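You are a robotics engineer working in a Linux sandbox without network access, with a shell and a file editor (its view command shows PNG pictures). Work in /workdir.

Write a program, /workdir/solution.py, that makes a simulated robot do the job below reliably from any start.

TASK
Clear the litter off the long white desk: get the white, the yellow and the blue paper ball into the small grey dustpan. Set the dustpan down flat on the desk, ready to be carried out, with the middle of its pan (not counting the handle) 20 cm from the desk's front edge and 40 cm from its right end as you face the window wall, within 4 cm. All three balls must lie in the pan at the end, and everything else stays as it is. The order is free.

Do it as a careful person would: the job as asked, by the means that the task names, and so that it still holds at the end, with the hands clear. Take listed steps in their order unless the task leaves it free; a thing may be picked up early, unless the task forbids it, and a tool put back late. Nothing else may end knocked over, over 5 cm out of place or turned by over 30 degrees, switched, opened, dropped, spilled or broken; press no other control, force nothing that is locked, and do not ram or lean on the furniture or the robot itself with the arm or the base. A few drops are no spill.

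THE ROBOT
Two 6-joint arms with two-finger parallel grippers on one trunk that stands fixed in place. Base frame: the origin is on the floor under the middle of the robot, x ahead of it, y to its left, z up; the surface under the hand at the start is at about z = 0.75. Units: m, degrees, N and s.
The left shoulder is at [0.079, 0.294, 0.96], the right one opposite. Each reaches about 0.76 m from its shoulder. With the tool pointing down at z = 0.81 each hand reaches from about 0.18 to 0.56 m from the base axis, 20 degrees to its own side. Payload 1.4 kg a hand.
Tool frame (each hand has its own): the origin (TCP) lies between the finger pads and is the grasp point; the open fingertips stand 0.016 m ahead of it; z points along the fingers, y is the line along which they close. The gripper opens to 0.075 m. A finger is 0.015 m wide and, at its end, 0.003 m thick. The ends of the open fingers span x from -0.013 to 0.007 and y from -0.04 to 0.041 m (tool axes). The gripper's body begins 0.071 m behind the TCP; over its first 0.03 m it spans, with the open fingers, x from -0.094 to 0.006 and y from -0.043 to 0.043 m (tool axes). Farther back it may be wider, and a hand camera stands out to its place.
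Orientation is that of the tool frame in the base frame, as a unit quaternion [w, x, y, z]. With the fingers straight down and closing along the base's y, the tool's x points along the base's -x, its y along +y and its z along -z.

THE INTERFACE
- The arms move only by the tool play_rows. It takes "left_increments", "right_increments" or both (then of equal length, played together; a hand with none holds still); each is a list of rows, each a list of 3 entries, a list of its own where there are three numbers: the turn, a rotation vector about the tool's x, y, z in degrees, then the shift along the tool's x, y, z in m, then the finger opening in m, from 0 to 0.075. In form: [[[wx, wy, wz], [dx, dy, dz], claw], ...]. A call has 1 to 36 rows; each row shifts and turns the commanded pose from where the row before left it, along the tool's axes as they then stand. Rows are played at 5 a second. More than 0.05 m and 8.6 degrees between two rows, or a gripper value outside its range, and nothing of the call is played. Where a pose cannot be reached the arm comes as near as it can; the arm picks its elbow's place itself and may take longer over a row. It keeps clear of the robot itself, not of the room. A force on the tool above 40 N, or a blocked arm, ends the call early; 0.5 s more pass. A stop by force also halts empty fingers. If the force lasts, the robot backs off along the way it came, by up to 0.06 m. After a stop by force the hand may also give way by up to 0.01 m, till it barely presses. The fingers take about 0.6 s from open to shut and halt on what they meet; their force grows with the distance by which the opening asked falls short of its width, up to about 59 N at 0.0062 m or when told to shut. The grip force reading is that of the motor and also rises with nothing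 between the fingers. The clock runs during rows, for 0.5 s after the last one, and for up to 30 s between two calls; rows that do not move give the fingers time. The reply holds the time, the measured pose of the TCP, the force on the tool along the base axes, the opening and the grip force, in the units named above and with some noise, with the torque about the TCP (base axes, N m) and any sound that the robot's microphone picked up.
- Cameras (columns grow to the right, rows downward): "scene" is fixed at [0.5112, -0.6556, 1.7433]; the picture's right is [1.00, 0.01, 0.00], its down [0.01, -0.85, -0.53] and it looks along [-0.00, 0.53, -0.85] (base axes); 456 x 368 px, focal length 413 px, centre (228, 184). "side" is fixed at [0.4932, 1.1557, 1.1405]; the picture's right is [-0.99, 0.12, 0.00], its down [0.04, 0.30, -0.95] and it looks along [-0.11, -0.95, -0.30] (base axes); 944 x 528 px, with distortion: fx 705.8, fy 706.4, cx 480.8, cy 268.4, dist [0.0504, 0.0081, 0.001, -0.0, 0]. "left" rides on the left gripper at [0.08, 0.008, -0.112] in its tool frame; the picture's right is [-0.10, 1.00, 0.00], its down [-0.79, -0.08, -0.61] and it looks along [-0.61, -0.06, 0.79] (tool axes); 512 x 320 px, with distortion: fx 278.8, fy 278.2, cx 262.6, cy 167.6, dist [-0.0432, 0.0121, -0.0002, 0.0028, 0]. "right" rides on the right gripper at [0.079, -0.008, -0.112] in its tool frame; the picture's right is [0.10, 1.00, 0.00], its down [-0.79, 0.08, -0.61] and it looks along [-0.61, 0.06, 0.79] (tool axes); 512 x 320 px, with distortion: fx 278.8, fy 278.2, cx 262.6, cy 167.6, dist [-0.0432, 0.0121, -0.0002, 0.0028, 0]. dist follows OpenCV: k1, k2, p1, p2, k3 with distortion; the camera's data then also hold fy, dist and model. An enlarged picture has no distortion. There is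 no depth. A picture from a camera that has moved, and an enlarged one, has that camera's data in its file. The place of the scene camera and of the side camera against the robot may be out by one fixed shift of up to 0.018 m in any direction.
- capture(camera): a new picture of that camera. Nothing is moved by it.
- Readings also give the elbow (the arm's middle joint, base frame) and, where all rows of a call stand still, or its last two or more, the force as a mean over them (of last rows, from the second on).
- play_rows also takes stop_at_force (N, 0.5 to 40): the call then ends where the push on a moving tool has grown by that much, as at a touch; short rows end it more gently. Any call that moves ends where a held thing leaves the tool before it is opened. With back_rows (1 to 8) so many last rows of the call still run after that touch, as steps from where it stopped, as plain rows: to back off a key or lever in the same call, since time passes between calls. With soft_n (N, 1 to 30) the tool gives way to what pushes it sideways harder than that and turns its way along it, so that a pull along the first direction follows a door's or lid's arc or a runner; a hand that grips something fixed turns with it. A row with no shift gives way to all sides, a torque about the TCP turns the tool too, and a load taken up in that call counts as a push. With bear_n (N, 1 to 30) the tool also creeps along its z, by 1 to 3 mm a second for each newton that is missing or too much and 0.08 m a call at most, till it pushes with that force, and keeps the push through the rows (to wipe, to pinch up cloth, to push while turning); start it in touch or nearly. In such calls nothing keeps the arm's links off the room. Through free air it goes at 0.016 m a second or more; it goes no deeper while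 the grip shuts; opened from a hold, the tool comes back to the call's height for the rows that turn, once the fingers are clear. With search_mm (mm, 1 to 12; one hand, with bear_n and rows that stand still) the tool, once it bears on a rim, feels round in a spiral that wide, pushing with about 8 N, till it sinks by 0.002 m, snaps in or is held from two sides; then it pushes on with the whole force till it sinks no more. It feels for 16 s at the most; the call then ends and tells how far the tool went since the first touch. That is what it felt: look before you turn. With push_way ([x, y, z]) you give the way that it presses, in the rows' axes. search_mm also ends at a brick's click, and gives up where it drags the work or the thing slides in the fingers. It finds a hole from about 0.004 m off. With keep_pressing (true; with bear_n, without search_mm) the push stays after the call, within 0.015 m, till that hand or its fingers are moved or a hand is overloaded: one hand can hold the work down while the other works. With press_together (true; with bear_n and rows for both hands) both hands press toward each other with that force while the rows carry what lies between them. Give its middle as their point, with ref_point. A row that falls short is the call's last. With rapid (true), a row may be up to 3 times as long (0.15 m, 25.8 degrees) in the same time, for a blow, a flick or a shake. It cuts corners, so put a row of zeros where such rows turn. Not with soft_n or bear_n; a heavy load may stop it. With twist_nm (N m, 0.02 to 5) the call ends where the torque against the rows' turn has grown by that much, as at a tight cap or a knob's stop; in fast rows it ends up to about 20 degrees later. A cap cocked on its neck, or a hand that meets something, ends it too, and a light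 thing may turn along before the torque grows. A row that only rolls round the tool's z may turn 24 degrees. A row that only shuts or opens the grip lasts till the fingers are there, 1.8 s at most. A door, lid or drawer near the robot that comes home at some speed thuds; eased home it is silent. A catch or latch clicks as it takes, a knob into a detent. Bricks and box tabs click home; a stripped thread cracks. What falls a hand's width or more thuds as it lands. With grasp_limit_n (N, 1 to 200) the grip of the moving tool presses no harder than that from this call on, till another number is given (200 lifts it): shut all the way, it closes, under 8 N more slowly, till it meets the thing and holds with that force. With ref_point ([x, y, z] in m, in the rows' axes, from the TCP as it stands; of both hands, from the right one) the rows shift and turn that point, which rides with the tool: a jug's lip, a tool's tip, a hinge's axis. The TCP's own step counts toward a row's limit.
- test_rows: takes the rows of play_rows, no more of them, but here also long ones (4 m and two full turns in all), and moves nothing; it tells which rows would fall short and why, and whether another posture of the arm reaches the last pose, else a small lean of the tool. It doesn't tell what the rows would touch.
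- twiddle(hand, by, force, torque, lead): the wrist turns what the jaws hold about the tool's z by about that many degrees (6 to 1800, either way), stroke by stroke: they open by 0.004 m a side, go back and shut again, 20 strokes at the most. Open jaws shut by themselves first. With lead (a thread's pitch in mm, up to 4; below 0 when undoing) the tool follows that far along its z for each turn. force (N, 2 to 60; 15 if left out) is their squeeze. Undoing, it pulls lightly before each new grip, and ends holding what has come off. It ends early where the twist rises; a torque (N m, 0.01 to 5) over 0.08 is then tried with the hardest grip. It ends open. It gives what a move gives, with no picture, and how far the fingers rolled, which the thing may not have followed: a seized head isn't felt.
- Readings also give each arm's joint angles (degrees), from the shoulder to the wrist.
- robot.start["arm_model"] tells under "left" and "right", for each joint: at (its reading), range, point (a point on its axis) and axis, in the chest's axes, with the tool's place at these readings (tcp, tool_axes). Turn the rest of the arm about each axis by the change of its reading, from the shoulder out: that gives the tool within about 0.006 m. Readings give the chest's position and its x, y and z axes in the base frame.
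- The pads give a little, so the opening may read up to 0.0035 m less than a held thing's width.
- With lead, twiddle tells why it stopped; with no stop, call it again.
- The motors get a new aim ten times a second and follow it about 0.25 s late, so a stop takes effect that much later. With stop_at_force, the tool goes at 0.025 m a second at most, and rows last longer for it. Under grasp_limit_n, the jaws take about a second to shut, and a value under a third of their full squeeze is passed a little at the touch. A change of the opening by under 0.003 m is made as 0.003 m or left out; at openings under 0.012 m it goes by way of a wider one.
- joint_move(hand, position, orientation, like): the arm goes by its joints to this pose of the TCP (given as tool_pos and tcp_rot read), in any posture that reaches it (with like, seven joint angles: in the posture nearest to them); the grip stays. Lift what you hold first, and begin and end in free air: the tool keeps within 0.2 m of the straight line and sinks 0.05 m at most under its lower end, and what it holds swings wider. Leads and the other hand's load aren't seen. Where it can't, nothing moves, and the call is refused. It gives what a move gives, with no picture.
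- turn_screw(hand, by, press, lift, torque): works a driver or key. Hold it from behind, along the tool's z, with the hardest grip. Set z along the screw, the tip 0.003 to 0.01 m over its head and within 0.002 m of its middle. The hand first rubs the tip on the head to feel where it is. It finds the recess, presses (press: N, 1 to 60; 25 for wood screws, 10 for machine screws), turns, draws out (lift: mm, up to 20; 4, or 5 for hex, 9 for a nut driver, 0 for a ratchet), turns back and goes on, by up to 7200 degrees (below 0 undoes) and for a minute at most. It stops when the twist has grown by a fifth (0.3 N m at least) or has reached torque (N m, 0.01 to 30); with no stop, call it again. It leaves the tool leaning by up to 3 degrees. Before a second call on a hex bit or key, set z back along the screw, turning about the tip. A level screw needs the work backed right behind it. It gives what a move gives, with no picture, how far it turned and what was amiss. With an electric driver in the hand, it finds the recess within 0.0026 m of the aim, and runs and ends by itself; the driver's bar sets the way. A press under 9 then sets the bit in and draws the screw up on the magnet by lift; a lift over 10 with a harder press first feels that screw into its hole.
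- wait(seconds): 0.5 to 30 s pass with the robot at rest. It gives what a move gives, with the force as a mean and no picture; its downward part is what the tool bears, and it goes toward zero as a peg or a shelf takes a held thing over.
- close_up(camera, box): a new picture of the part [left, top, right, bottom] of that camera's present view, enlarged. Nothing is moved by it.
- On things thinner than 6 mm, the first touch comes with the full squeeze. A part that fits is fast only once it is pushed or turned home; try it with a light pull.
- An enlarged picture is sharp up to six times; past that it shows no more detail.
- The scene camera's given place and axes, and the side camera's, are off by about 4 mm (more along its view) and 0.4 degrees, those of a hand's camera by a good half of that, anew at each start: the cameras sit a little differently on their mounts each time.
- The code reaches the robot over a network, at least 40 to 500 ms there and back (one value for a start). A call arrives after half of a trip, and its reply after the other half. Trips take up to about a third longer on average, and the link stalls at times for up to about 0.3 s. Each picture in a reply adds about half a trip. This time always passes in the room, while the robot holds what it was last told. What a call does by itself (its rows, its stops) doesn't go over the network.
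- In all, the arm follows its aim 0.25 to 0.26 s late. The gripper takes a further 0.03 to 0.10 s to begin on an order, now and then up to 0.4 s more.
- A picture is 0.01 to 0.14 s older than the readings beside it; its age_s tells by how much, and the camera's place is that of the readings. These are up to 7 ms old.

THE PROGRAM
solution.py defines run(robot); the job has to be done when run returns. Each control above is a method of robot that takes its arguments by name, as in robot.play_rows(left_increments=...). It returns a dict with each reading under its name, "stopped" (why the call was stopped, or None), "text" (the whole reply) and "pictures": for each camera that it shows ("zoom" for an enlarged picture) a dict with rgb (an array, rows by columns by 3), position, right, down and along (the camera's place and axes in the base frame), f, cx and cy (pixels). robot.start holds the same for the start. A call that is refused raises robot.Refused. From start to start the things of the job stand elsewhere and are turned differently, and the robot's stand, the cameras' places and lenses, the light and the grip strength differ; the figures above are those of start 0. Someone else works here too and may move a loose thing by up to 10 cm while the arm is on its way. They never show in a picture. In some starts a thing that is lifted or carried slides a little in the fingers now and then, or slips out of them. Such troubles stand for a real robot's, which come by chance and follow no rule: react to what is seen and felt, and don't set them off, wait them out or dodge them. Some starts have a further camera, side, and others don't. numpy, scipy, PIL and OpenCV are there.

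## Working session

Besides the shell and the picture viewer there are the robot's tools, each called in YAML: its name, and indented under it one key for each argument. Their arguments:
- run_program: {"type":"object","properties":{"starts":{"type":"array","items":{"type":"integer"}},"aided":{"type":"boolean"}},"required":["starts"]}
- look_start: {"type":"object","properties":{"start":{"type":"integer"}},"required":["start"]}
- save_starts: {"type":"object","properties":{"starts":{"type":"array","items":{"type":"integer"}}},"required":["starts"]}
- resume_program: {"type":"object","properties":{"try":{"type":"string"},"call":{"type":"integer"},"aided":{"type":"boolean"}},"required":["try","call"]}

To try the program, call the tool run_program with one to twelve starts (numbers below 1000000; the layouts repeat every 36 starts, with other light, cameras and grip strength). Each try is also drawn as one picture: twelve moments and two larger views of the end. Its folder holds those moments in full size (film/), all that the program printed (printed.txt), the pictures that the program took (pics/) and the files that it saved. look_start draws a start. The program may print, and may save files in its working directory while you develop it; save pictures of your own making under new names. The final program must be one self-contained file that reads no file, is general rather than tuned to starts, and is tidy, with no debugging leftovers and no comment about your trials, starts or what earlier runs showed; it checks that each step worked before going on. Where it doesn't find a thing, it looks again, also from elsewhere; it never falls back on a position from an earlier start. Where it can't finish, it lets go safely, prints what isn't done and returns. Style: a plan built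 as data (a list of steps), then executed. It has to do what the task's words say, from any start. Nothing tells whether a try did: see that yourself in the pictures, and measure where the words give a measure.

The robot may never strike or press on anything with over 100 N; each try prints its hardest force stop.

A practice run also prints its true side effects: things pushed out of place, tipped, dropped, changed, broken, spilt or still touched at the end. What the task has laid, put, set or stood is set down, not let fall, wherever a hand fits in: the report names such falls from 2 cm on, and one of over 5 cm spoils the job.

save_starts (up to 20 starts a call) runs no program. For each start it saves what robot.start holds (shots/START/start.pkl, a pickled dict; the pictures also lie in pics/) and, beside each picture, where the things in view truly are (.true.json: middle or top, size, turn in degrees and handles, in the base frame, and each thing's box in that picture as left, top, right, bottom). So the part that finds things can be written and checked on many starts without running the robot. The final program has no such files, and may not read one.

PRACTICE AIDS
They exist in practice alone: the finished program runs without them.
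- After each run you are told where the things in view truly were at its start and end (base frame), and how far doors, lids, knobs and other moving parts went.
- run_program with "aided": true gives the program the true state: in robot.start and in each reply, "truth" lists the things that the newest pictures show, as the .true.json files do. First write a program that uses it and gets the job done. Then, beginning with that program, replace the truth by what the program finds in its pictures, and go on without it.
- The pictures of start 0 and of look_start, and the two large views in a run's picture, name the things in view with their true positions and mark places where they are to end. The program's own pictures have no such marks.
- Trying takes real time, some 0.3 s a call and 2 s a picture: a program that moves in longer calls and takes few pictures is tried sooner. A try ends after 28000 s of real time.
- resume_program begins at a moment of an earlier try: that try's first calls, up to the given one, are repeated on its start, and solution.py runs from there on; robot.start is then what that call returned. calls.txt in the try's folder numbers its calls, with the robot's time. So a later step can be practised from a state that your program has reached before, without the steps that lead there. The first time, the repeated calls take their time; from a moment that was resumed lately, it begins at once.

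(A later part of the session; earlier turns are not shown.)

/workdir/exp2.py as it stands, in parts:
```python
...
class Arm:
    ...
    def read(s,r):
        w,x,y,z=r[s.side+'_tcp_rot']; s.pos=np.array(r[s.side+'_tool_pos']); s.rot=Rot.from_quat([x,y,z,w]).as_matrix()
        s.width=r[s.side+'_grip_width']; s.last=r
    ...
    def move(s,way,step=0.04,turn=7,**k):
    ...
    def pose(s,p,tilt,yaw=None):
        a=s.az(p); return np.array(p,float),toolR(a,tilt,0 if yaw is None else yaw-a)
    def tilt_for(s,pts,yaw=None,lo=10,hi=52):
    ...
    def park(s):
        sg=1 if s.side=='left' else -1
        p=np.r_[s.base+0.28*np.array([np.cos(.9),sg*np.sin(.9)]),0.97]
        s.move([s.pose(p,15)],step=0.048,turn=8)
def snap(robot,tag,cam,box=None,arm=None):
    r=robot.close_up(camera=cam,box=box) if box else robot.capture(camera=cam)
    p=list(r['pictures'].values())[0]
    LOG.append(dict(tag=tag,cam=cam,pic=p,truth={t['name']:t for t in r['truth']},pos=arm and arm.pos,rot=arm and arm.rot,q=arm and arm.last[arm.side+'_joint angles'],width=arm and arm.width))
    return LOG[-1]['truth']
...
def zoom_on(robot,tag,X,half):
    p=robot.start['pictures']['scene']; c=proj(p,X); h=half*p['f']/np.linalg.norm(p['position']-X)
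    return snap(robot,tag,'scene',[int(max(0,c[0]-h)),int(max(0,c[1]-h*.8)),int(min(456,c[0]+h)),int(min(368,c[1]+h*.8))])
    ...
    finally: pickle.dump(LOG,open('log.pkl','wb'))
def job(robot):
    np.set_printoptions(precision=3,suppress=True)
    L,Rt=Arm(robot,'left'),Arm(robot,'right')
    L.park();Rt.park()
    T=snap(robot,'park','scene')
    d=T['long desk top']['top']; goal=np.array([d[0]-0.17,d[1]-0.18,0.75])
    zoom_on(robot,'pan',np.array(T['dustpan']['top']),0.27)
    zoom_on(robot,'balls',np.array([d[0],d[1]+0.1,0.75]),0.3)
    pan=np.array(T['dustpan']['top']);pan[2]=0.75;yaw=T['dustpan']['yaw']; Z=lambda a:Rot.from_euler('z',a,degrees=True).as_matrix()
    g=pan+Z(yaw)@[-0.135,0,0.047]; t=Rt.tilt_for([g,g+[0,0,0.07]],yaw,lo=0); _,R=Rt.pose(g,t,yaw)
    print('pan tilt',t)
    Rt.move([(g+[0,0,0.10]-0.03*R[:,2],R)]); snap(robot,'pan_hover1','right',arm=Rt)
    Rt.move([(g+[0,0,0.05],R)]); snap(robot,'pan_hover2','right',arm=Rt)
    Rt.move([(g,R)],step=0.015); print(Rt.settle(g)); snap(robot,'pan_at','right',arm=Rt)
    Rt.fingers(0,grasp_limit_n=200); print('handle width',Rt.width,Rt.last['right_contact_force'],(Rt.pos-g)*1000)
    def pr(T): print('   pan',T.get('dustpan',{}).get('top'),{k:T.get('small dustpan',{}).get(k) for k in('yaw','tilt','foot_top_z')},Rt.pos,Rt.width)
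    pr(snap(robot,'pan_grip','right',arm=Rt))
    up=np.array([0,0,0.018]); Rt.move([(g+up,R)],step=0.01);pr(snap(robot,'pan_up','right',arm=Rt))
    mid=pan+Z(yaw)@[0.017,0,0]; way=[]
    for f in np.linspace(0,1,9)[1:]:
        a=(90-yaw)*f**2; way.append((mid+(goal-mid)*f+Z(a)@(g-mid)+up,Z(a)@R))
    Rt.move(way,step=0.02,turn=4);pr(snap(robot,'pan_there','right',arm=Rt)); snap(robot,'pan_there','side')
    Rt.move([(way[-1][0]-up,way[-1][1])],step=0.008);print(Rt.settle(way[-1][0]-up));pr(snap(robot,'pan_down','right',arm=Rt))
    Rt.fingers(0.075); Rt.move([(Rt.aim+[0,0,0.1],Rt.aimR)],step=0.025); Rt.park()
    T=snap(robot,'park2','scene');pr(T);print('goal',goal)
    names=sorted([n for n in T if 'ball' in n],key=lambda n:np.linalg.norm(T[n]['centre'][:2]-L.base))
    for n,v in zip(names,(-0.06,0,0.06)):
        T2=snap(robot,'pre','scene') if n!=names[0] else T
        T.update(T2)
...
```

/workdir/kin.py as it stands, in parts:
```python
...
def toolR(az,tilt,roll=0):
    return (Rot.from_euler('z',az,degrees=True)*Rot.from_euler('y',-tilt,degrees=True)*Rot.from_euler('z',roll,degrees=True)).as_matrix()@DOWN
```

```bash
cd /workdir && cat vis.py vis_ball.py vis_desk.py dev.py showlog.py t8.py
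```

```text
import cv2
import numpy as np
from scipy.optimize import least_squares
from scipy.spatial.transform import Rotation as Rot

DESK_Z = 0.75
BALL_R = 0.018
BALL_Z = DESK_Z + 0.016


def ramp(x, lo, hi):
    """0 at lo, 1 at hi, linear in between."""
    return np.clip((x - lo) / (hi - lo), 0.0, 1.0)


class Picture:
    def __init__(self, data):
        self.rgb = np.asarray(data["rgb"], np.uint8)
        self.position = np.array(data["position"], float)
        self.axes = np.array([data["right"], data["down"], data["along"]], float)
        self.focal = np.array([data["f"], data.get("fy", data["f"])], float)
        self.centre = np.array([data["cx"], data["cy"]], float) - 0.5
        self.dist = np.array(data.get("dist", np.zeros(5)), float)
        self.size = np.array(self.rgb.shape[1::-1])

    def pixels(self, points):
        c = (np.asarray(points, float) - self.position) @ self.axes.T
        x, y = np.moveaxis(c[..., :2] / np.maximum(c[..., 2:], 1e-3), -1, 0)
        k1, k2, p1, p2, k3 = self.dist
        r2 = np.minimum(x * x + y * y, 2.0)
        gain = 1 + r2 * (k1 + r2 * (k2 + r2 * k3))
        bent = np.stack([x * gain + 2 * p1 * x * y + p2 * (r2 + 2 * x * x),
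                         y * gain + 2 * p2 * x * y + p1 * (r2 + 2 * y * y)], -1)
        return bent * self.focal + self.centre

    def rays(self, pixels):
        flat = ((np.asarray(pixels, float) - self.centre) / self.focal).reshape(-1, 1, 2)
        flat = cv2.undistortPoints(flat, np.eye(3), self.dist)[:, 0]
        rays = np.c_[flat, np.ones(len(flat))] @ self.axes
        return (rays / np.linalg.norm(rays, axis=1, keepdims=True)).reshape(np.shape(pixels)[:-1] + (3,))

    def on_plane(self, pixels, z):
        rays = self.rays(pixels)
        return self.position + rays * (z - self.position[2]) / np.minimum(rays[..., 2:], -0.02)

    def sample(self, image, pixels, outside=np.nan):
        u, v = np.moveaxis(np.asarray(pixels, np.float32), -1, 0)
        return cv2.remap(image, np.ascontiguousarray(u), np.ascontiguousarray(v), cv2.INTER_LINEAR,
                         borderMode=cv2.BORDER_CONSTANT, borderValue=(outside,) * 3)

    def desk_colour(self):
        rgb = self.rgb.reshape(-1, 3)[::7].astype(np.float32) + 4
        pale = rgb[rgb.min(1) > 0.65 * rgb.max(1)]
        return np.median(pale[pale[:, 1] >= np.median(pale[:, 1])], axis=0)


def blur(image, sigma):
    return cv2.GaussianBlur(image, (0, 0), sigma)


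def disc(radius, inner=-1.0):
    n = int(np.ceil(radius)) + 1
    r = np.hypot(*np.mgrid[-n:n + 1, -n:n + 1])
    kernel = (ramp(r, radius + 0.5, radius - 0.5) * ramp(r, inner - 0.5, inner + 0.5)).astype(np.float32)
    return kernel / kernel.sum()


def paper_map(rgb, desk, colour):
    """How much each pixel looks like crumpled paper of this colour, from 0 to 1."""
    log = np.log(blur((rgb.astype(np.float32) + 4) / desk, 0.7))
    light, red, blue = log[..., 1], log[..., 0] - log[..., 1], log[..., 2] - log[..., 1]
    red, blue = blur(red, 0.8), blur(blue, 0.8)
    fine = light - blur(light, 2.5)
    slope = np.hypot(cv2.Sobel(fine, -1, 1, 0), cv2.Sobel(fine, -1, 0, 1)) / 8
    grain = np.percentile(slope, 25)
    creases = ramp(slope, 0.002 + 2.0 * grain, 0.010 + 3.5 * grain).astype(np.float32)
    creases = cv2.morphologyEx(creases, cv2.MORPH_CLOSE, cv2.getStructuringElement(cv2.MORPH_ELLIPSE, (5, 5)))
    if colour == "yellow":
        hue = ramp(blue, -0.28, -0.45) * ramp(red, -0.06, 0.02) * ramp(red, 0.32, 0.22)
        return (hue * (0.4 + 0.6 * creases)).astype(np.float32)
    if colour == "blue":
        hue = ramp(blue - red, 0.07, 0.16) * ramp(blue - red, 0.62, 0.45) * ramp(blue, -0.02, 0.03)
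        return (hue * ramp(light, -1.7, -1.3) * creases).astype(np.float32)
    hue = ramp(blue - red, 0.15, 0.08) * ramp(blue - red, -0.24, -0.14) * ramp(np.abs(red + blue), 0.2, 0.1)
    pale = (hue * ramp(light, -1.25, -0.85)).astype(np.float32)
    return cv2.erode(pale, np.ones((3, 3))) * creases


def find_balls(picture, colour, near, reach):
    """Round patches of that paper within reach of a point: (score, pixel) pairs, the best first."""
    radius = BALL_R * picture.focal[0] / np.linalg.norm(near - picture.position)
    scale = min(14.0 / radius, 1.6)
    rgb = cv2.resize(picture.rgb, None, fx=scale, fy=scale,
                     interpolation=cv2.INTER_AREA if scale < 1 else cv2.INTER_CUBIC)
    paper = paper_map(rgb, picture.desk_colour(), colour)
    found = []
    for size in radius * scale * np.array([0.72, 0.85, 1.0, 1.18, 1.4]):
        inside = cv2.filter2D(paper, -1, disc(0.92 * size), borderType=cv2.BORDER_CONSTANT)
        around = cv2.filter2D(paper, -1, disc(1.7 * size, 1.2 * size), borderType=cv2.BORDER_REPLICATE)
        score = inside - 1.2 * around
        peaks = (score > 0.2) & (score == cv2.dilate(score, np.ones((9, 9))))
        for v, u in zip(*np.nonzero(peaks)):
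            rows, cols = np.mgrid[:paper.shape[0], :paper.shape[1]]
            c = np.array([u, v], float)
            for _ in range(2):
                w = paper * (np.hypot(cols - c[0], rows - c[1]) < 1.15 * size)
                c = np.array([(w * cols).sum(), (w * rows).sum()]) / w.sum()
            pixel = (c + 0.5) / scale - 0.5
            ray = picture.rays(pixel)
            if np.linalg.norm(np.cross(near - picture.position, ray)) < reach:
                found.append((float(score[v, u]), pixel, size / scale))
    found.sort(key=lambda f: -f[0])
    return [f for i, f in enumerate(found) if all(np.linalg.norm(f[1] - g[1]) > g[2] for g in found[:i])]


def top_view(picture, x_range, y_range, cell, z):
    """The picture laid onto a level plane (rows: x, columns: y), as log colour against the desk's."""
    xs, ys = np.arange(*x_range, cell), np.arange(*y_range, cell)
    grid = np.stack(np.broadcast_arrays(xs[:, None], ys[None, :], z), -1)
    log = np.log((picture.rgb.astype(np.float32) + 4) / picture.desk_colour())
    return xs, ys, picture.sample(blur(log, 0.7), picture.pixels(grid))


def desk_edge(view, across, along, keep):
    """The longest straight edge that has bare desk on its rising side: (offset, slope, length)."""
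    cell = across[1] - across[0]
    light, tint = view[..., 1], view[..., 0] - view[..., 2]
    step = np.roll(light, -2, 0) - np.roll(light, 2, 0)
    ripple = np.abs(light - cv2.blur(light, (5, 5)))
    bare = ramp(ripple, 0.04, 0.015) * ramp(light, -1.0, -0.7) * ramp(np.abs(tint), 0.25, 0.15)
    bare = np.roll(cv2.blur(np.nan_to_num(bare), (3, 9)), -9, 0)
    votes = np.nan_to_num((ramp(step, 0.03, 0.10) + 0.2 * ramp(step, 0.1, 1.0)) * bare * keep).astype(np.float32)
    best = (0.0, 0.0, 0.0)
    for slope in np.linspace(-0.12, 0.12, 49):
        shear = np.array([[1, 0, 0], [slope, 1, slope * along[0] / cell]])
        lines = cv2.warpAffine(votes, shear, votes.shape[::-1], flags=cv2.INTER_LINEAR | cv2.WARP_INVERSE_MAP)
        length = np.convolve(lines.sum(1) * cell, [0.25, 0.5, 0.25], "same")
        if length.max() > best[2]:
            best = (across[length.argmax()], slope, length.max())
    return best


def find_desk(picture):
    """The desk's front right corner and the desk's turn, or None."""
    xs, ys, view = top_view(picture, (0.0, 0.9), (-0.95, 0.6), 0.003, DESK_Z)
    front, slope, length = desk_edge(view, xs, ys, (xs < 0.5)[:, None])
    if length < 0.4:
        return None
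    on_desk = xs[None, :] > front + slope * ys[:, None] + 0.02
    end, end_slope, length = desk_edge(view.transpose(1, 0, 2), ys, xs, on_desk)
    if length < 0.3 or abs(slope + end_slope) > 0.06:
        return None
    corner = np.linalg.solve([[1, -slope], [-end_slope, 1]], [front, end])
    return np.r_[corner, np.arctan((end_slope - slope) / 2)], length
import json,pickle,glob,os,sys
import numpy as np, cv2
np.set_printoptions(precision=4,suppress=True,linewidth=170)
def load(s):
    st=pickle.load(open(f'shots/{s}/start.pkl','rb'))
    T={}
    for cam in st['pictures']:
        T[cam]={t['name']:t for t in json.load(open(f'shots/{s}/pics/000_{cam}.true.json'))['things']}
    return st,T
def loadpic(path):
    p=json.load(open(path.replace('.png','.json')))
    p={k:(np.array(v) if isinstance(v,list) else v) for k,v in p.items()}
    p['rgb']=cv2.imread(path)[...,::-1].copy()
    return p
def project(p,X):
    X=np.atleast_2d(np.asarray(X,float))-p['position']
    R=np.array([p['right'],p['down'],p['along']])
    c=X@R.T
    x,y=c[:,0]/c[:,2],c[:,1]/c[:,2]
    if 'dist' in p:
        k1,k2,p1,p2,k3=p['dist']; r2=x*x+y*y; g=1+k1*r2+k2*r2**2+k3*r2**3
        x,y=x*g+2*p1*x*y+p2*(r2+2*x*x), y*g+p1*(r2+2*y*y)+2*p2*x*y
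    return np.c_[p['f']*x+p['cx'],p.get('fy',p['f'])*y+p['cy']]
def rays(p,uv):
    uv=np.atleast_2d(np.asarray(uv,float))
    K=np.array([[p['f'],0,p['cx']],[0,p.get('fy',p['f']),p['cy']],[0,0,1.]])
    n=cv2.undistortPoints(uv[:,None,:],K,np.array(p.get('dist',np.zeros(5)),float))[:,0]
    d=n[:,:1]*p['right']+n[:,1:]*p['down']+p['along']
    return d/np.linalg.norm(d,axis=1,keepdims=True)
def onplane(p,uv,z):
    d=rays(p,uv); return p['position']+d*((z-p['position'][2])/d[:,2:])
import pickle,sys,cv2,numpy as np,re
def sheet(ims,cols,out):
    H=max(i.shape[0] for i in ims);W=max(i.shape[1] for i in ims)
    ims=[cv2.copyMakeBorder(i,0,H-i.shape[0],0,W-i.shape[1],0) for i in ims]
    while len(ims)%cols: ims.append(ims[0]*0)
    cv2.imwrite(out,np.vstack([np.hstack(ims[i:i+cols]) for i in range(0,len(ims),cols)])[...,::-1])
if __name__=='__main__':
    pat,cols,sc=sys.argv[1],int(sys.argv[2]),float(sys.argv[3]);ims=[]
    for run in sys.argv[4:]:
        for e in pickle.load(open(f'{run}/log.pkl','rb')):
            if re.search(pat,e['tag']):
                im=e['pic']['rgb']; k=sc*512/max(512,im.shape[1]); im=cv2.resize(im,None,fx=k,fy=k,interpolation=cv2.INTER_AREA); cv2.putText(im,run.split('start')[-1]+' '+e['tag'],(3,12),0,0.45,(255,0,0),1); ims.append(im)
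    sheet(ims,cols,'/tmp/a.png')
from dev import pickle,glob,np,sys,load
exec(open('vis.py').read()+open('vis_ball.py').read()+open('vis_desk.py').read())
def test(name,pic,T):
    d=T['long desk top']['top'];r=find_desk(Picture(pic))
    if r is None: print(name,'NONE');return
    c,l=r; a=c[2]; g=c[:2]+np.array([[np.cos(a),-np.sin(a)],[np.sin(a),np.cos(a)]])@[.2,.4]
    print(name,((g-[d[0]-.17,d[1]-.18])*1000).round().astype(int),'%.1f %.2f'%(np.degrees(a),l),end=' | ')
for s in range(40):
    st,T=load(s);test(s,st['pictures']['scene'],T['scene'])
print()
for run in sorted(glob.glob('runs/00[56]_*')):
    e=pickle.load(open(run+'/log.pkl','rb'))[0];test(run[9:],e['pic'],e['truth'])
```

```bash
cd /workdir && python showlog.py '^park$' 3 1.0 runs/005_start0 runs/005_start32 runs/006_start* && cp /tmp/a.png /tmp/park.png; cat shots/0/pics/000_scene.true.json | head -c 3000
```

```text
{"time_s": 0.0, "things": [{"name": "white paper ball", "centre": [0.48, 0.173, 0.766], "size": [0.044, 0.037, 0.032], "yaw": 51.0, "tilt": 3, "foot_top_z": [0.749, 0.783], "box": [217, 114, 231, 125]}, {"name": "dustpan", "top": [0.549, -0.102, 0.755], "size": [0.143, 0.202], "yaw": 6.0}, {"name": "yellow paper ball", "centre": [0.611, 0.077, 0.766], "size": [0.041, 0.035, 0.032], "yaw": -23.0, "tilt": 0, "foot_top_z": [0.75, 0.782], "box": [261, 138, 275, 151]}, {"name": "blue paper ball", "centre": [0.628, 0.182, 0.766], "size": [0.038, 0.033, 0.032], "yaw": 180.0, "tilt": 2, "foot_top_z": [0.749, 0.783], "box": [266, 111, 278, 122]}, {"name": "small dustpan", "centre": [0.511, -0.106, 0.782], "size": [0.343, 0.245, 0.064], "yaw": 6.0, "tilt": 0, "foot_top_z": [0.75, 0.814], "handles": [[0.393, -0.118, 0.799]], "box": [168, 155, 304, 245]}, {"name": "long desk top", "top": [0.57, 0.08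, 0.75], "size": [1.04, 0.66], "yaw": -90.0}, {"name": "sponge", "centre": [0.66, 0.31, 0.766], "corners": [[0.704, 0.278, 0.753], [0.673, 0.362, 0.753], [0.617, 0.342, 0.767], [0.647, 0.258, 0.779]], "top_z": 0.782, "box": [266, 71, 295, 102]}, {"name": "yellow dust cloth", "centre": [0.565, 0.465, 0.751], "corners": [[0.66, 0.385, 0.758], [0.649, 0.569, 0.751], [0.461, 0.554, 0.751], [0.474, 0.367, 0.751]], "top_z": 0.758, "own_corners": [[0.461, 0.554, 0.751], [0.474, 0.367, 0.751], [0.66, 0.385, 0.758], [0.649, 0.569, 0.751]], "lies_open": 0.96, "box": [220, 36, 279, 78]}, {"name": "spray cleaner trigger", "centre": [0.696, 0.427, 0.975], "handles": [[0.689, 0.43, 0.97]], "moves": "turns", "axis": [-0.34, -0.94, 0.0], "pivot": [0.7, 0.426, 0.998], "now": -0.0, "shut_open": [0.0, 20.0], "box": [294, 1, 299, 14]}]}
```

View /tmp/park.png

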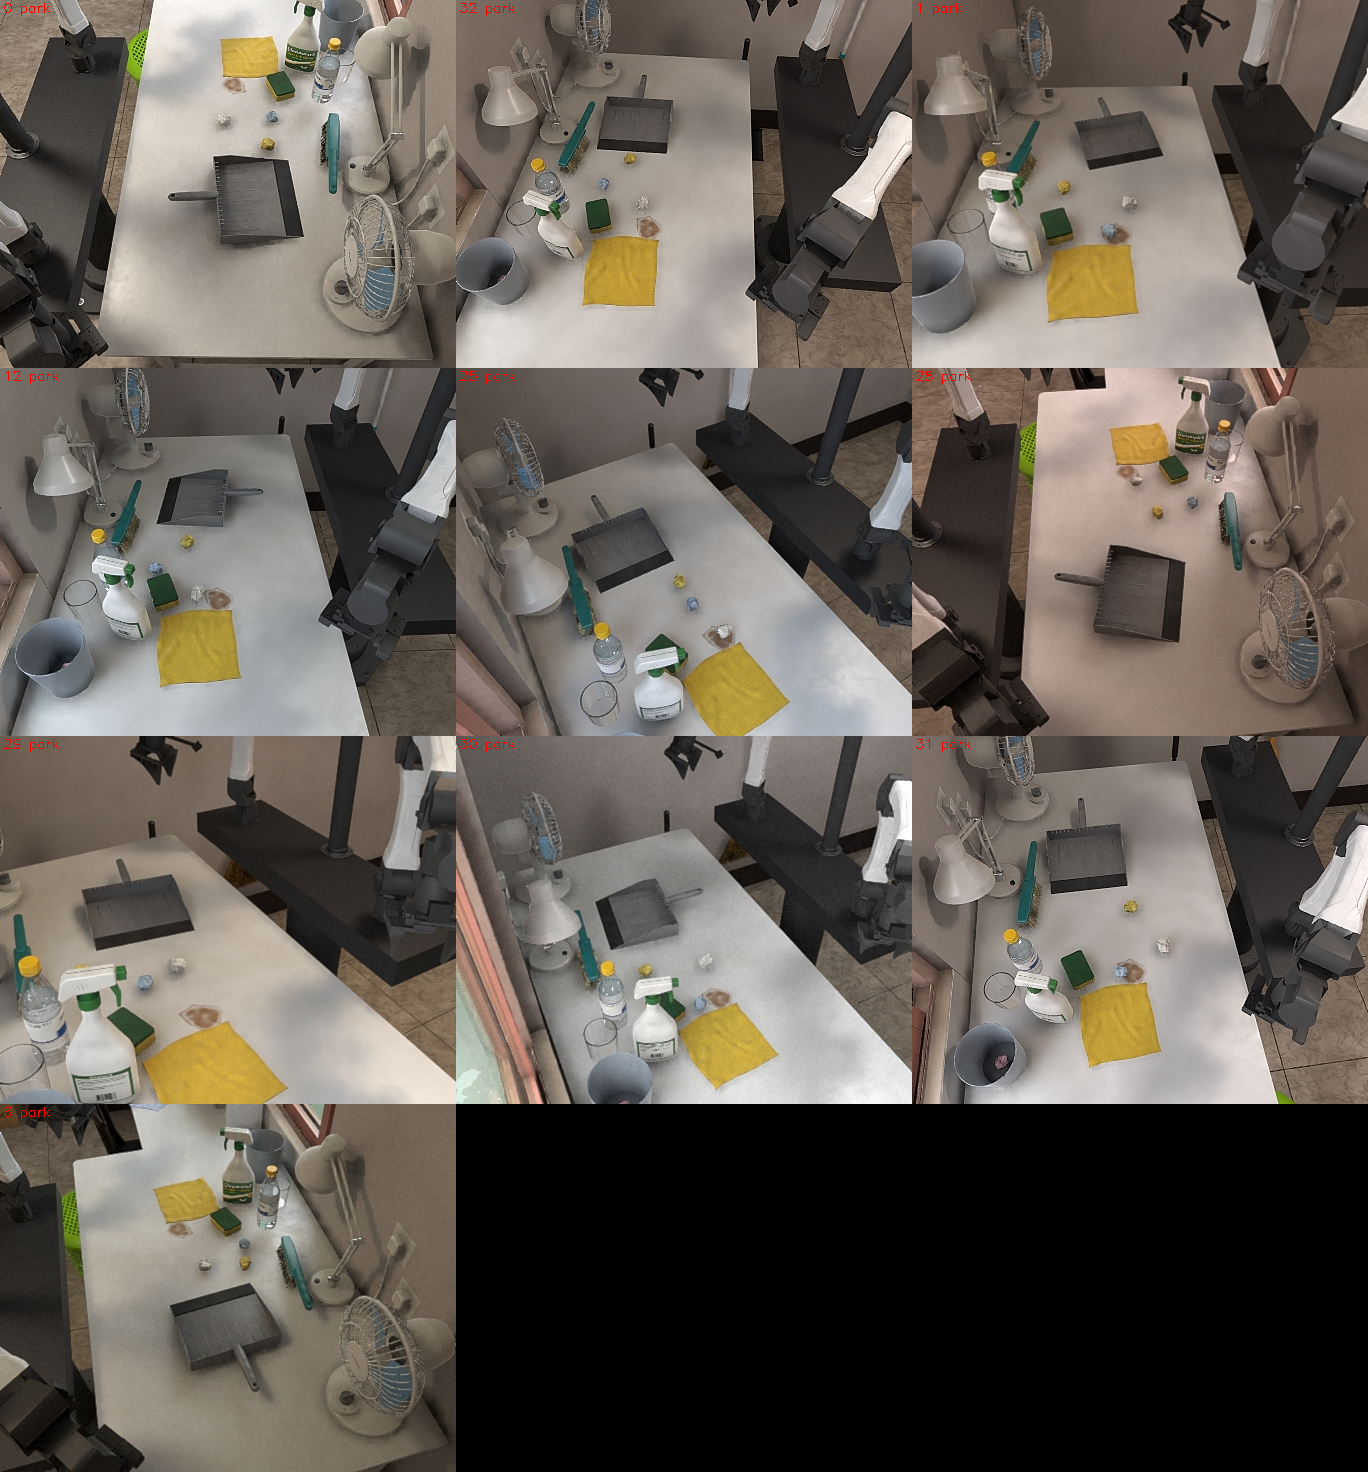

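```bash
cd /workdir && python showlog.py '^pan_(hover1|hover2|at)$' 3 0.9 runs/005_start0 runs/006_start{1,6,30}
```

```text
(no output)
```

View /tmp/a.png

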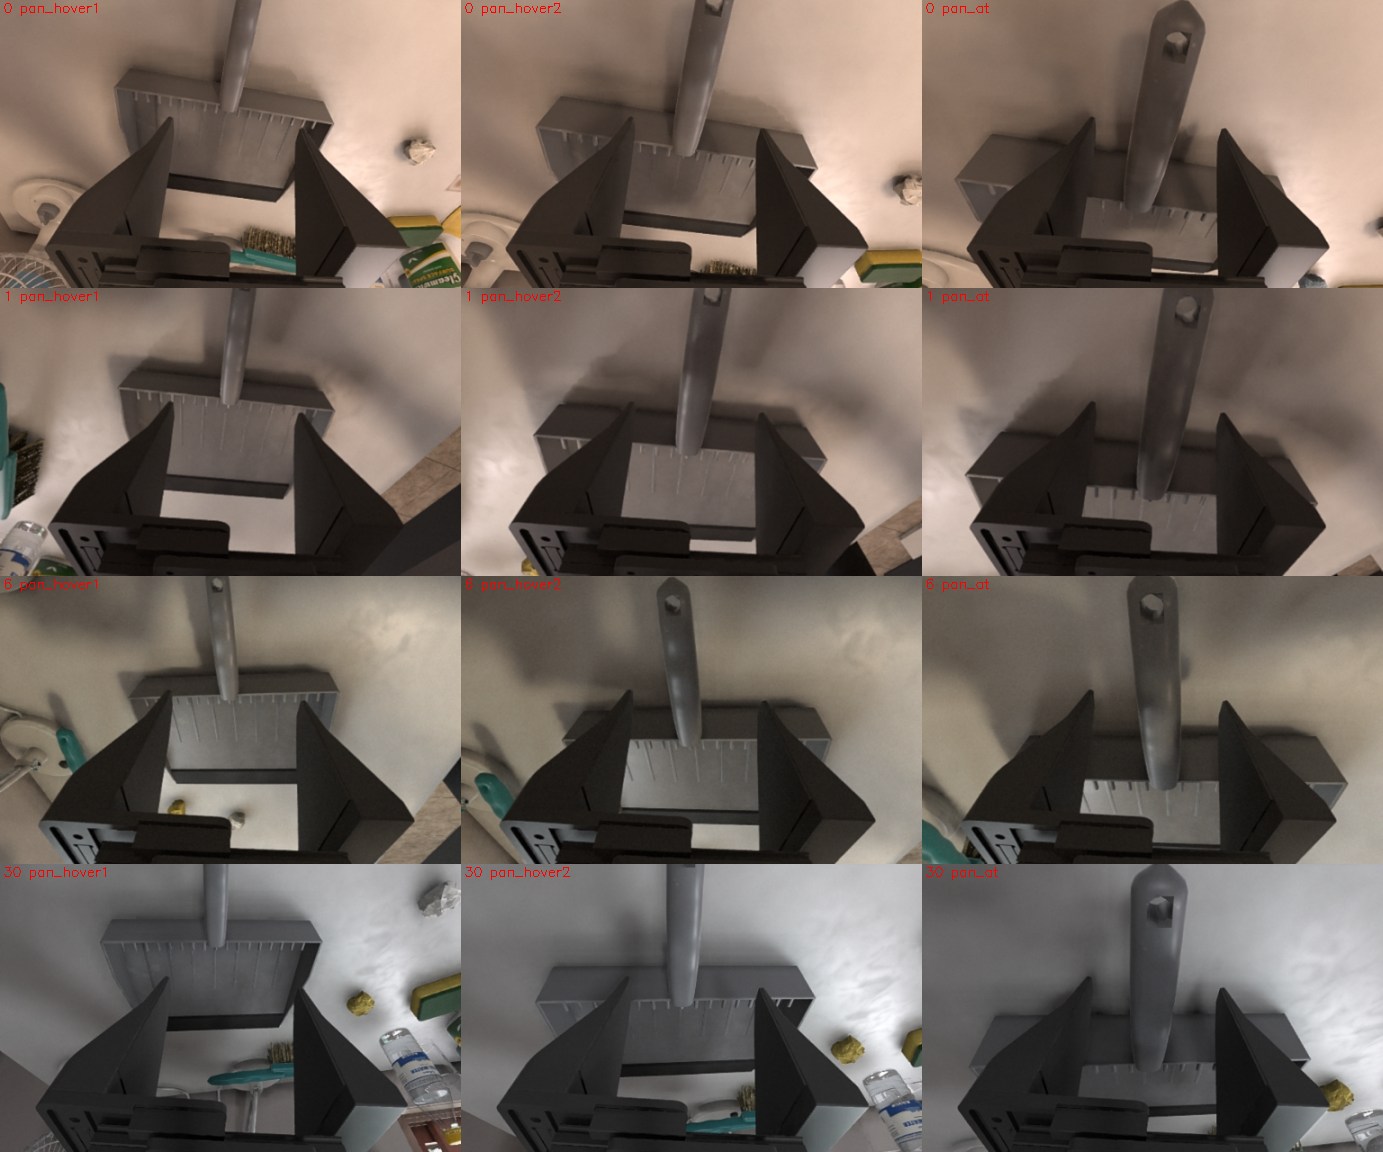

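```bash
cd /workdir && python - <<'E'
s=open('exp2.py').read()
s=s[:s.index('def job(robot):')]
s+='''def job(robot):
    rng=np.random.default_rng()
    L,Rt=Arm(robot,'left'),Arm(robot,'right')
    L.park();Rt.park()
    T=snap(robot,'park','scene')
    d=T['long desk top']['top']; cx,cy=d[0]-0.37,d[1]-0.58
    pan=np.array(T['dustpan']['top']);pan[2]=0.75;yaw=T['dustpan']['yaw']; Z=lambda a:Rot.from_euler('z',a,degrees=True).as_matrix()
    zoom_on(robot,'pan',np.array([0.52,-0.17,0.75]),0.40)
    zoom_on(robot,'balls',np.array([0.55,0.14,0.75]),0.33)
    for k,(p,t) in enumerate((((0.33,0.17,0.98),6),((0.38,0.17,0.98),28))):
        L.move([(p,toolR(0,t))],step=0.048,turn=8);snap(robot,'lookL%d'%k,'left',arm=L)
    L.park()
    Rt.move([((0.25,-0.52,0.98),toolR(0,0))],step=0.048,turn=8);snap(robot,'cornerA','right',arm=Rt)
    n=rng.uniform(-.015,.015,2)
    Rt.move([((cx+n[0],cy+0.02+n[1],0.87),toolR(0,0))]);snap(robot,'cornerB','right',arm=Rt)
    Rt.move([((cx+n[0],cy+0.02+n[1],0.805),toolR(0,0))]);snap(robot,'cornerC','right',arm=Rt)
    Rt.move([((0.25,-0.45,0.95),toolR(0,0)),((0.33,-0.17,0.98),toolR(0,15))],step=0.048,turn=8);snap(robot,'lookR','right',arm=Rt)
    g=pan+Z(yaw)@[-0.135,0,0.040]+np.r_[rng.uniform(-.015,.015,2),0]; t=Rt.tilt_for([g,g+[0,0,0.07]],yaw,lo=0); _,R=Rt.pose(g,t,yaw)
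    Rt.move([(g+[0,0,0.10]-0.05*R[:,2]+0.02*R[:,0],R)]); snap(robot,'pan_hover1','right',arm=Rt)
    Rt.move([(g+[0,0,0.04]-0.025*R[:,2]+0.01*R[:,0],R)]); snap(robot,'pan_hover2','right',arm=Rt)
'''
open('exp3.py','w').write(s)
E
cat kin.py exp3.py > solution.py
```

```text
(no output)
```

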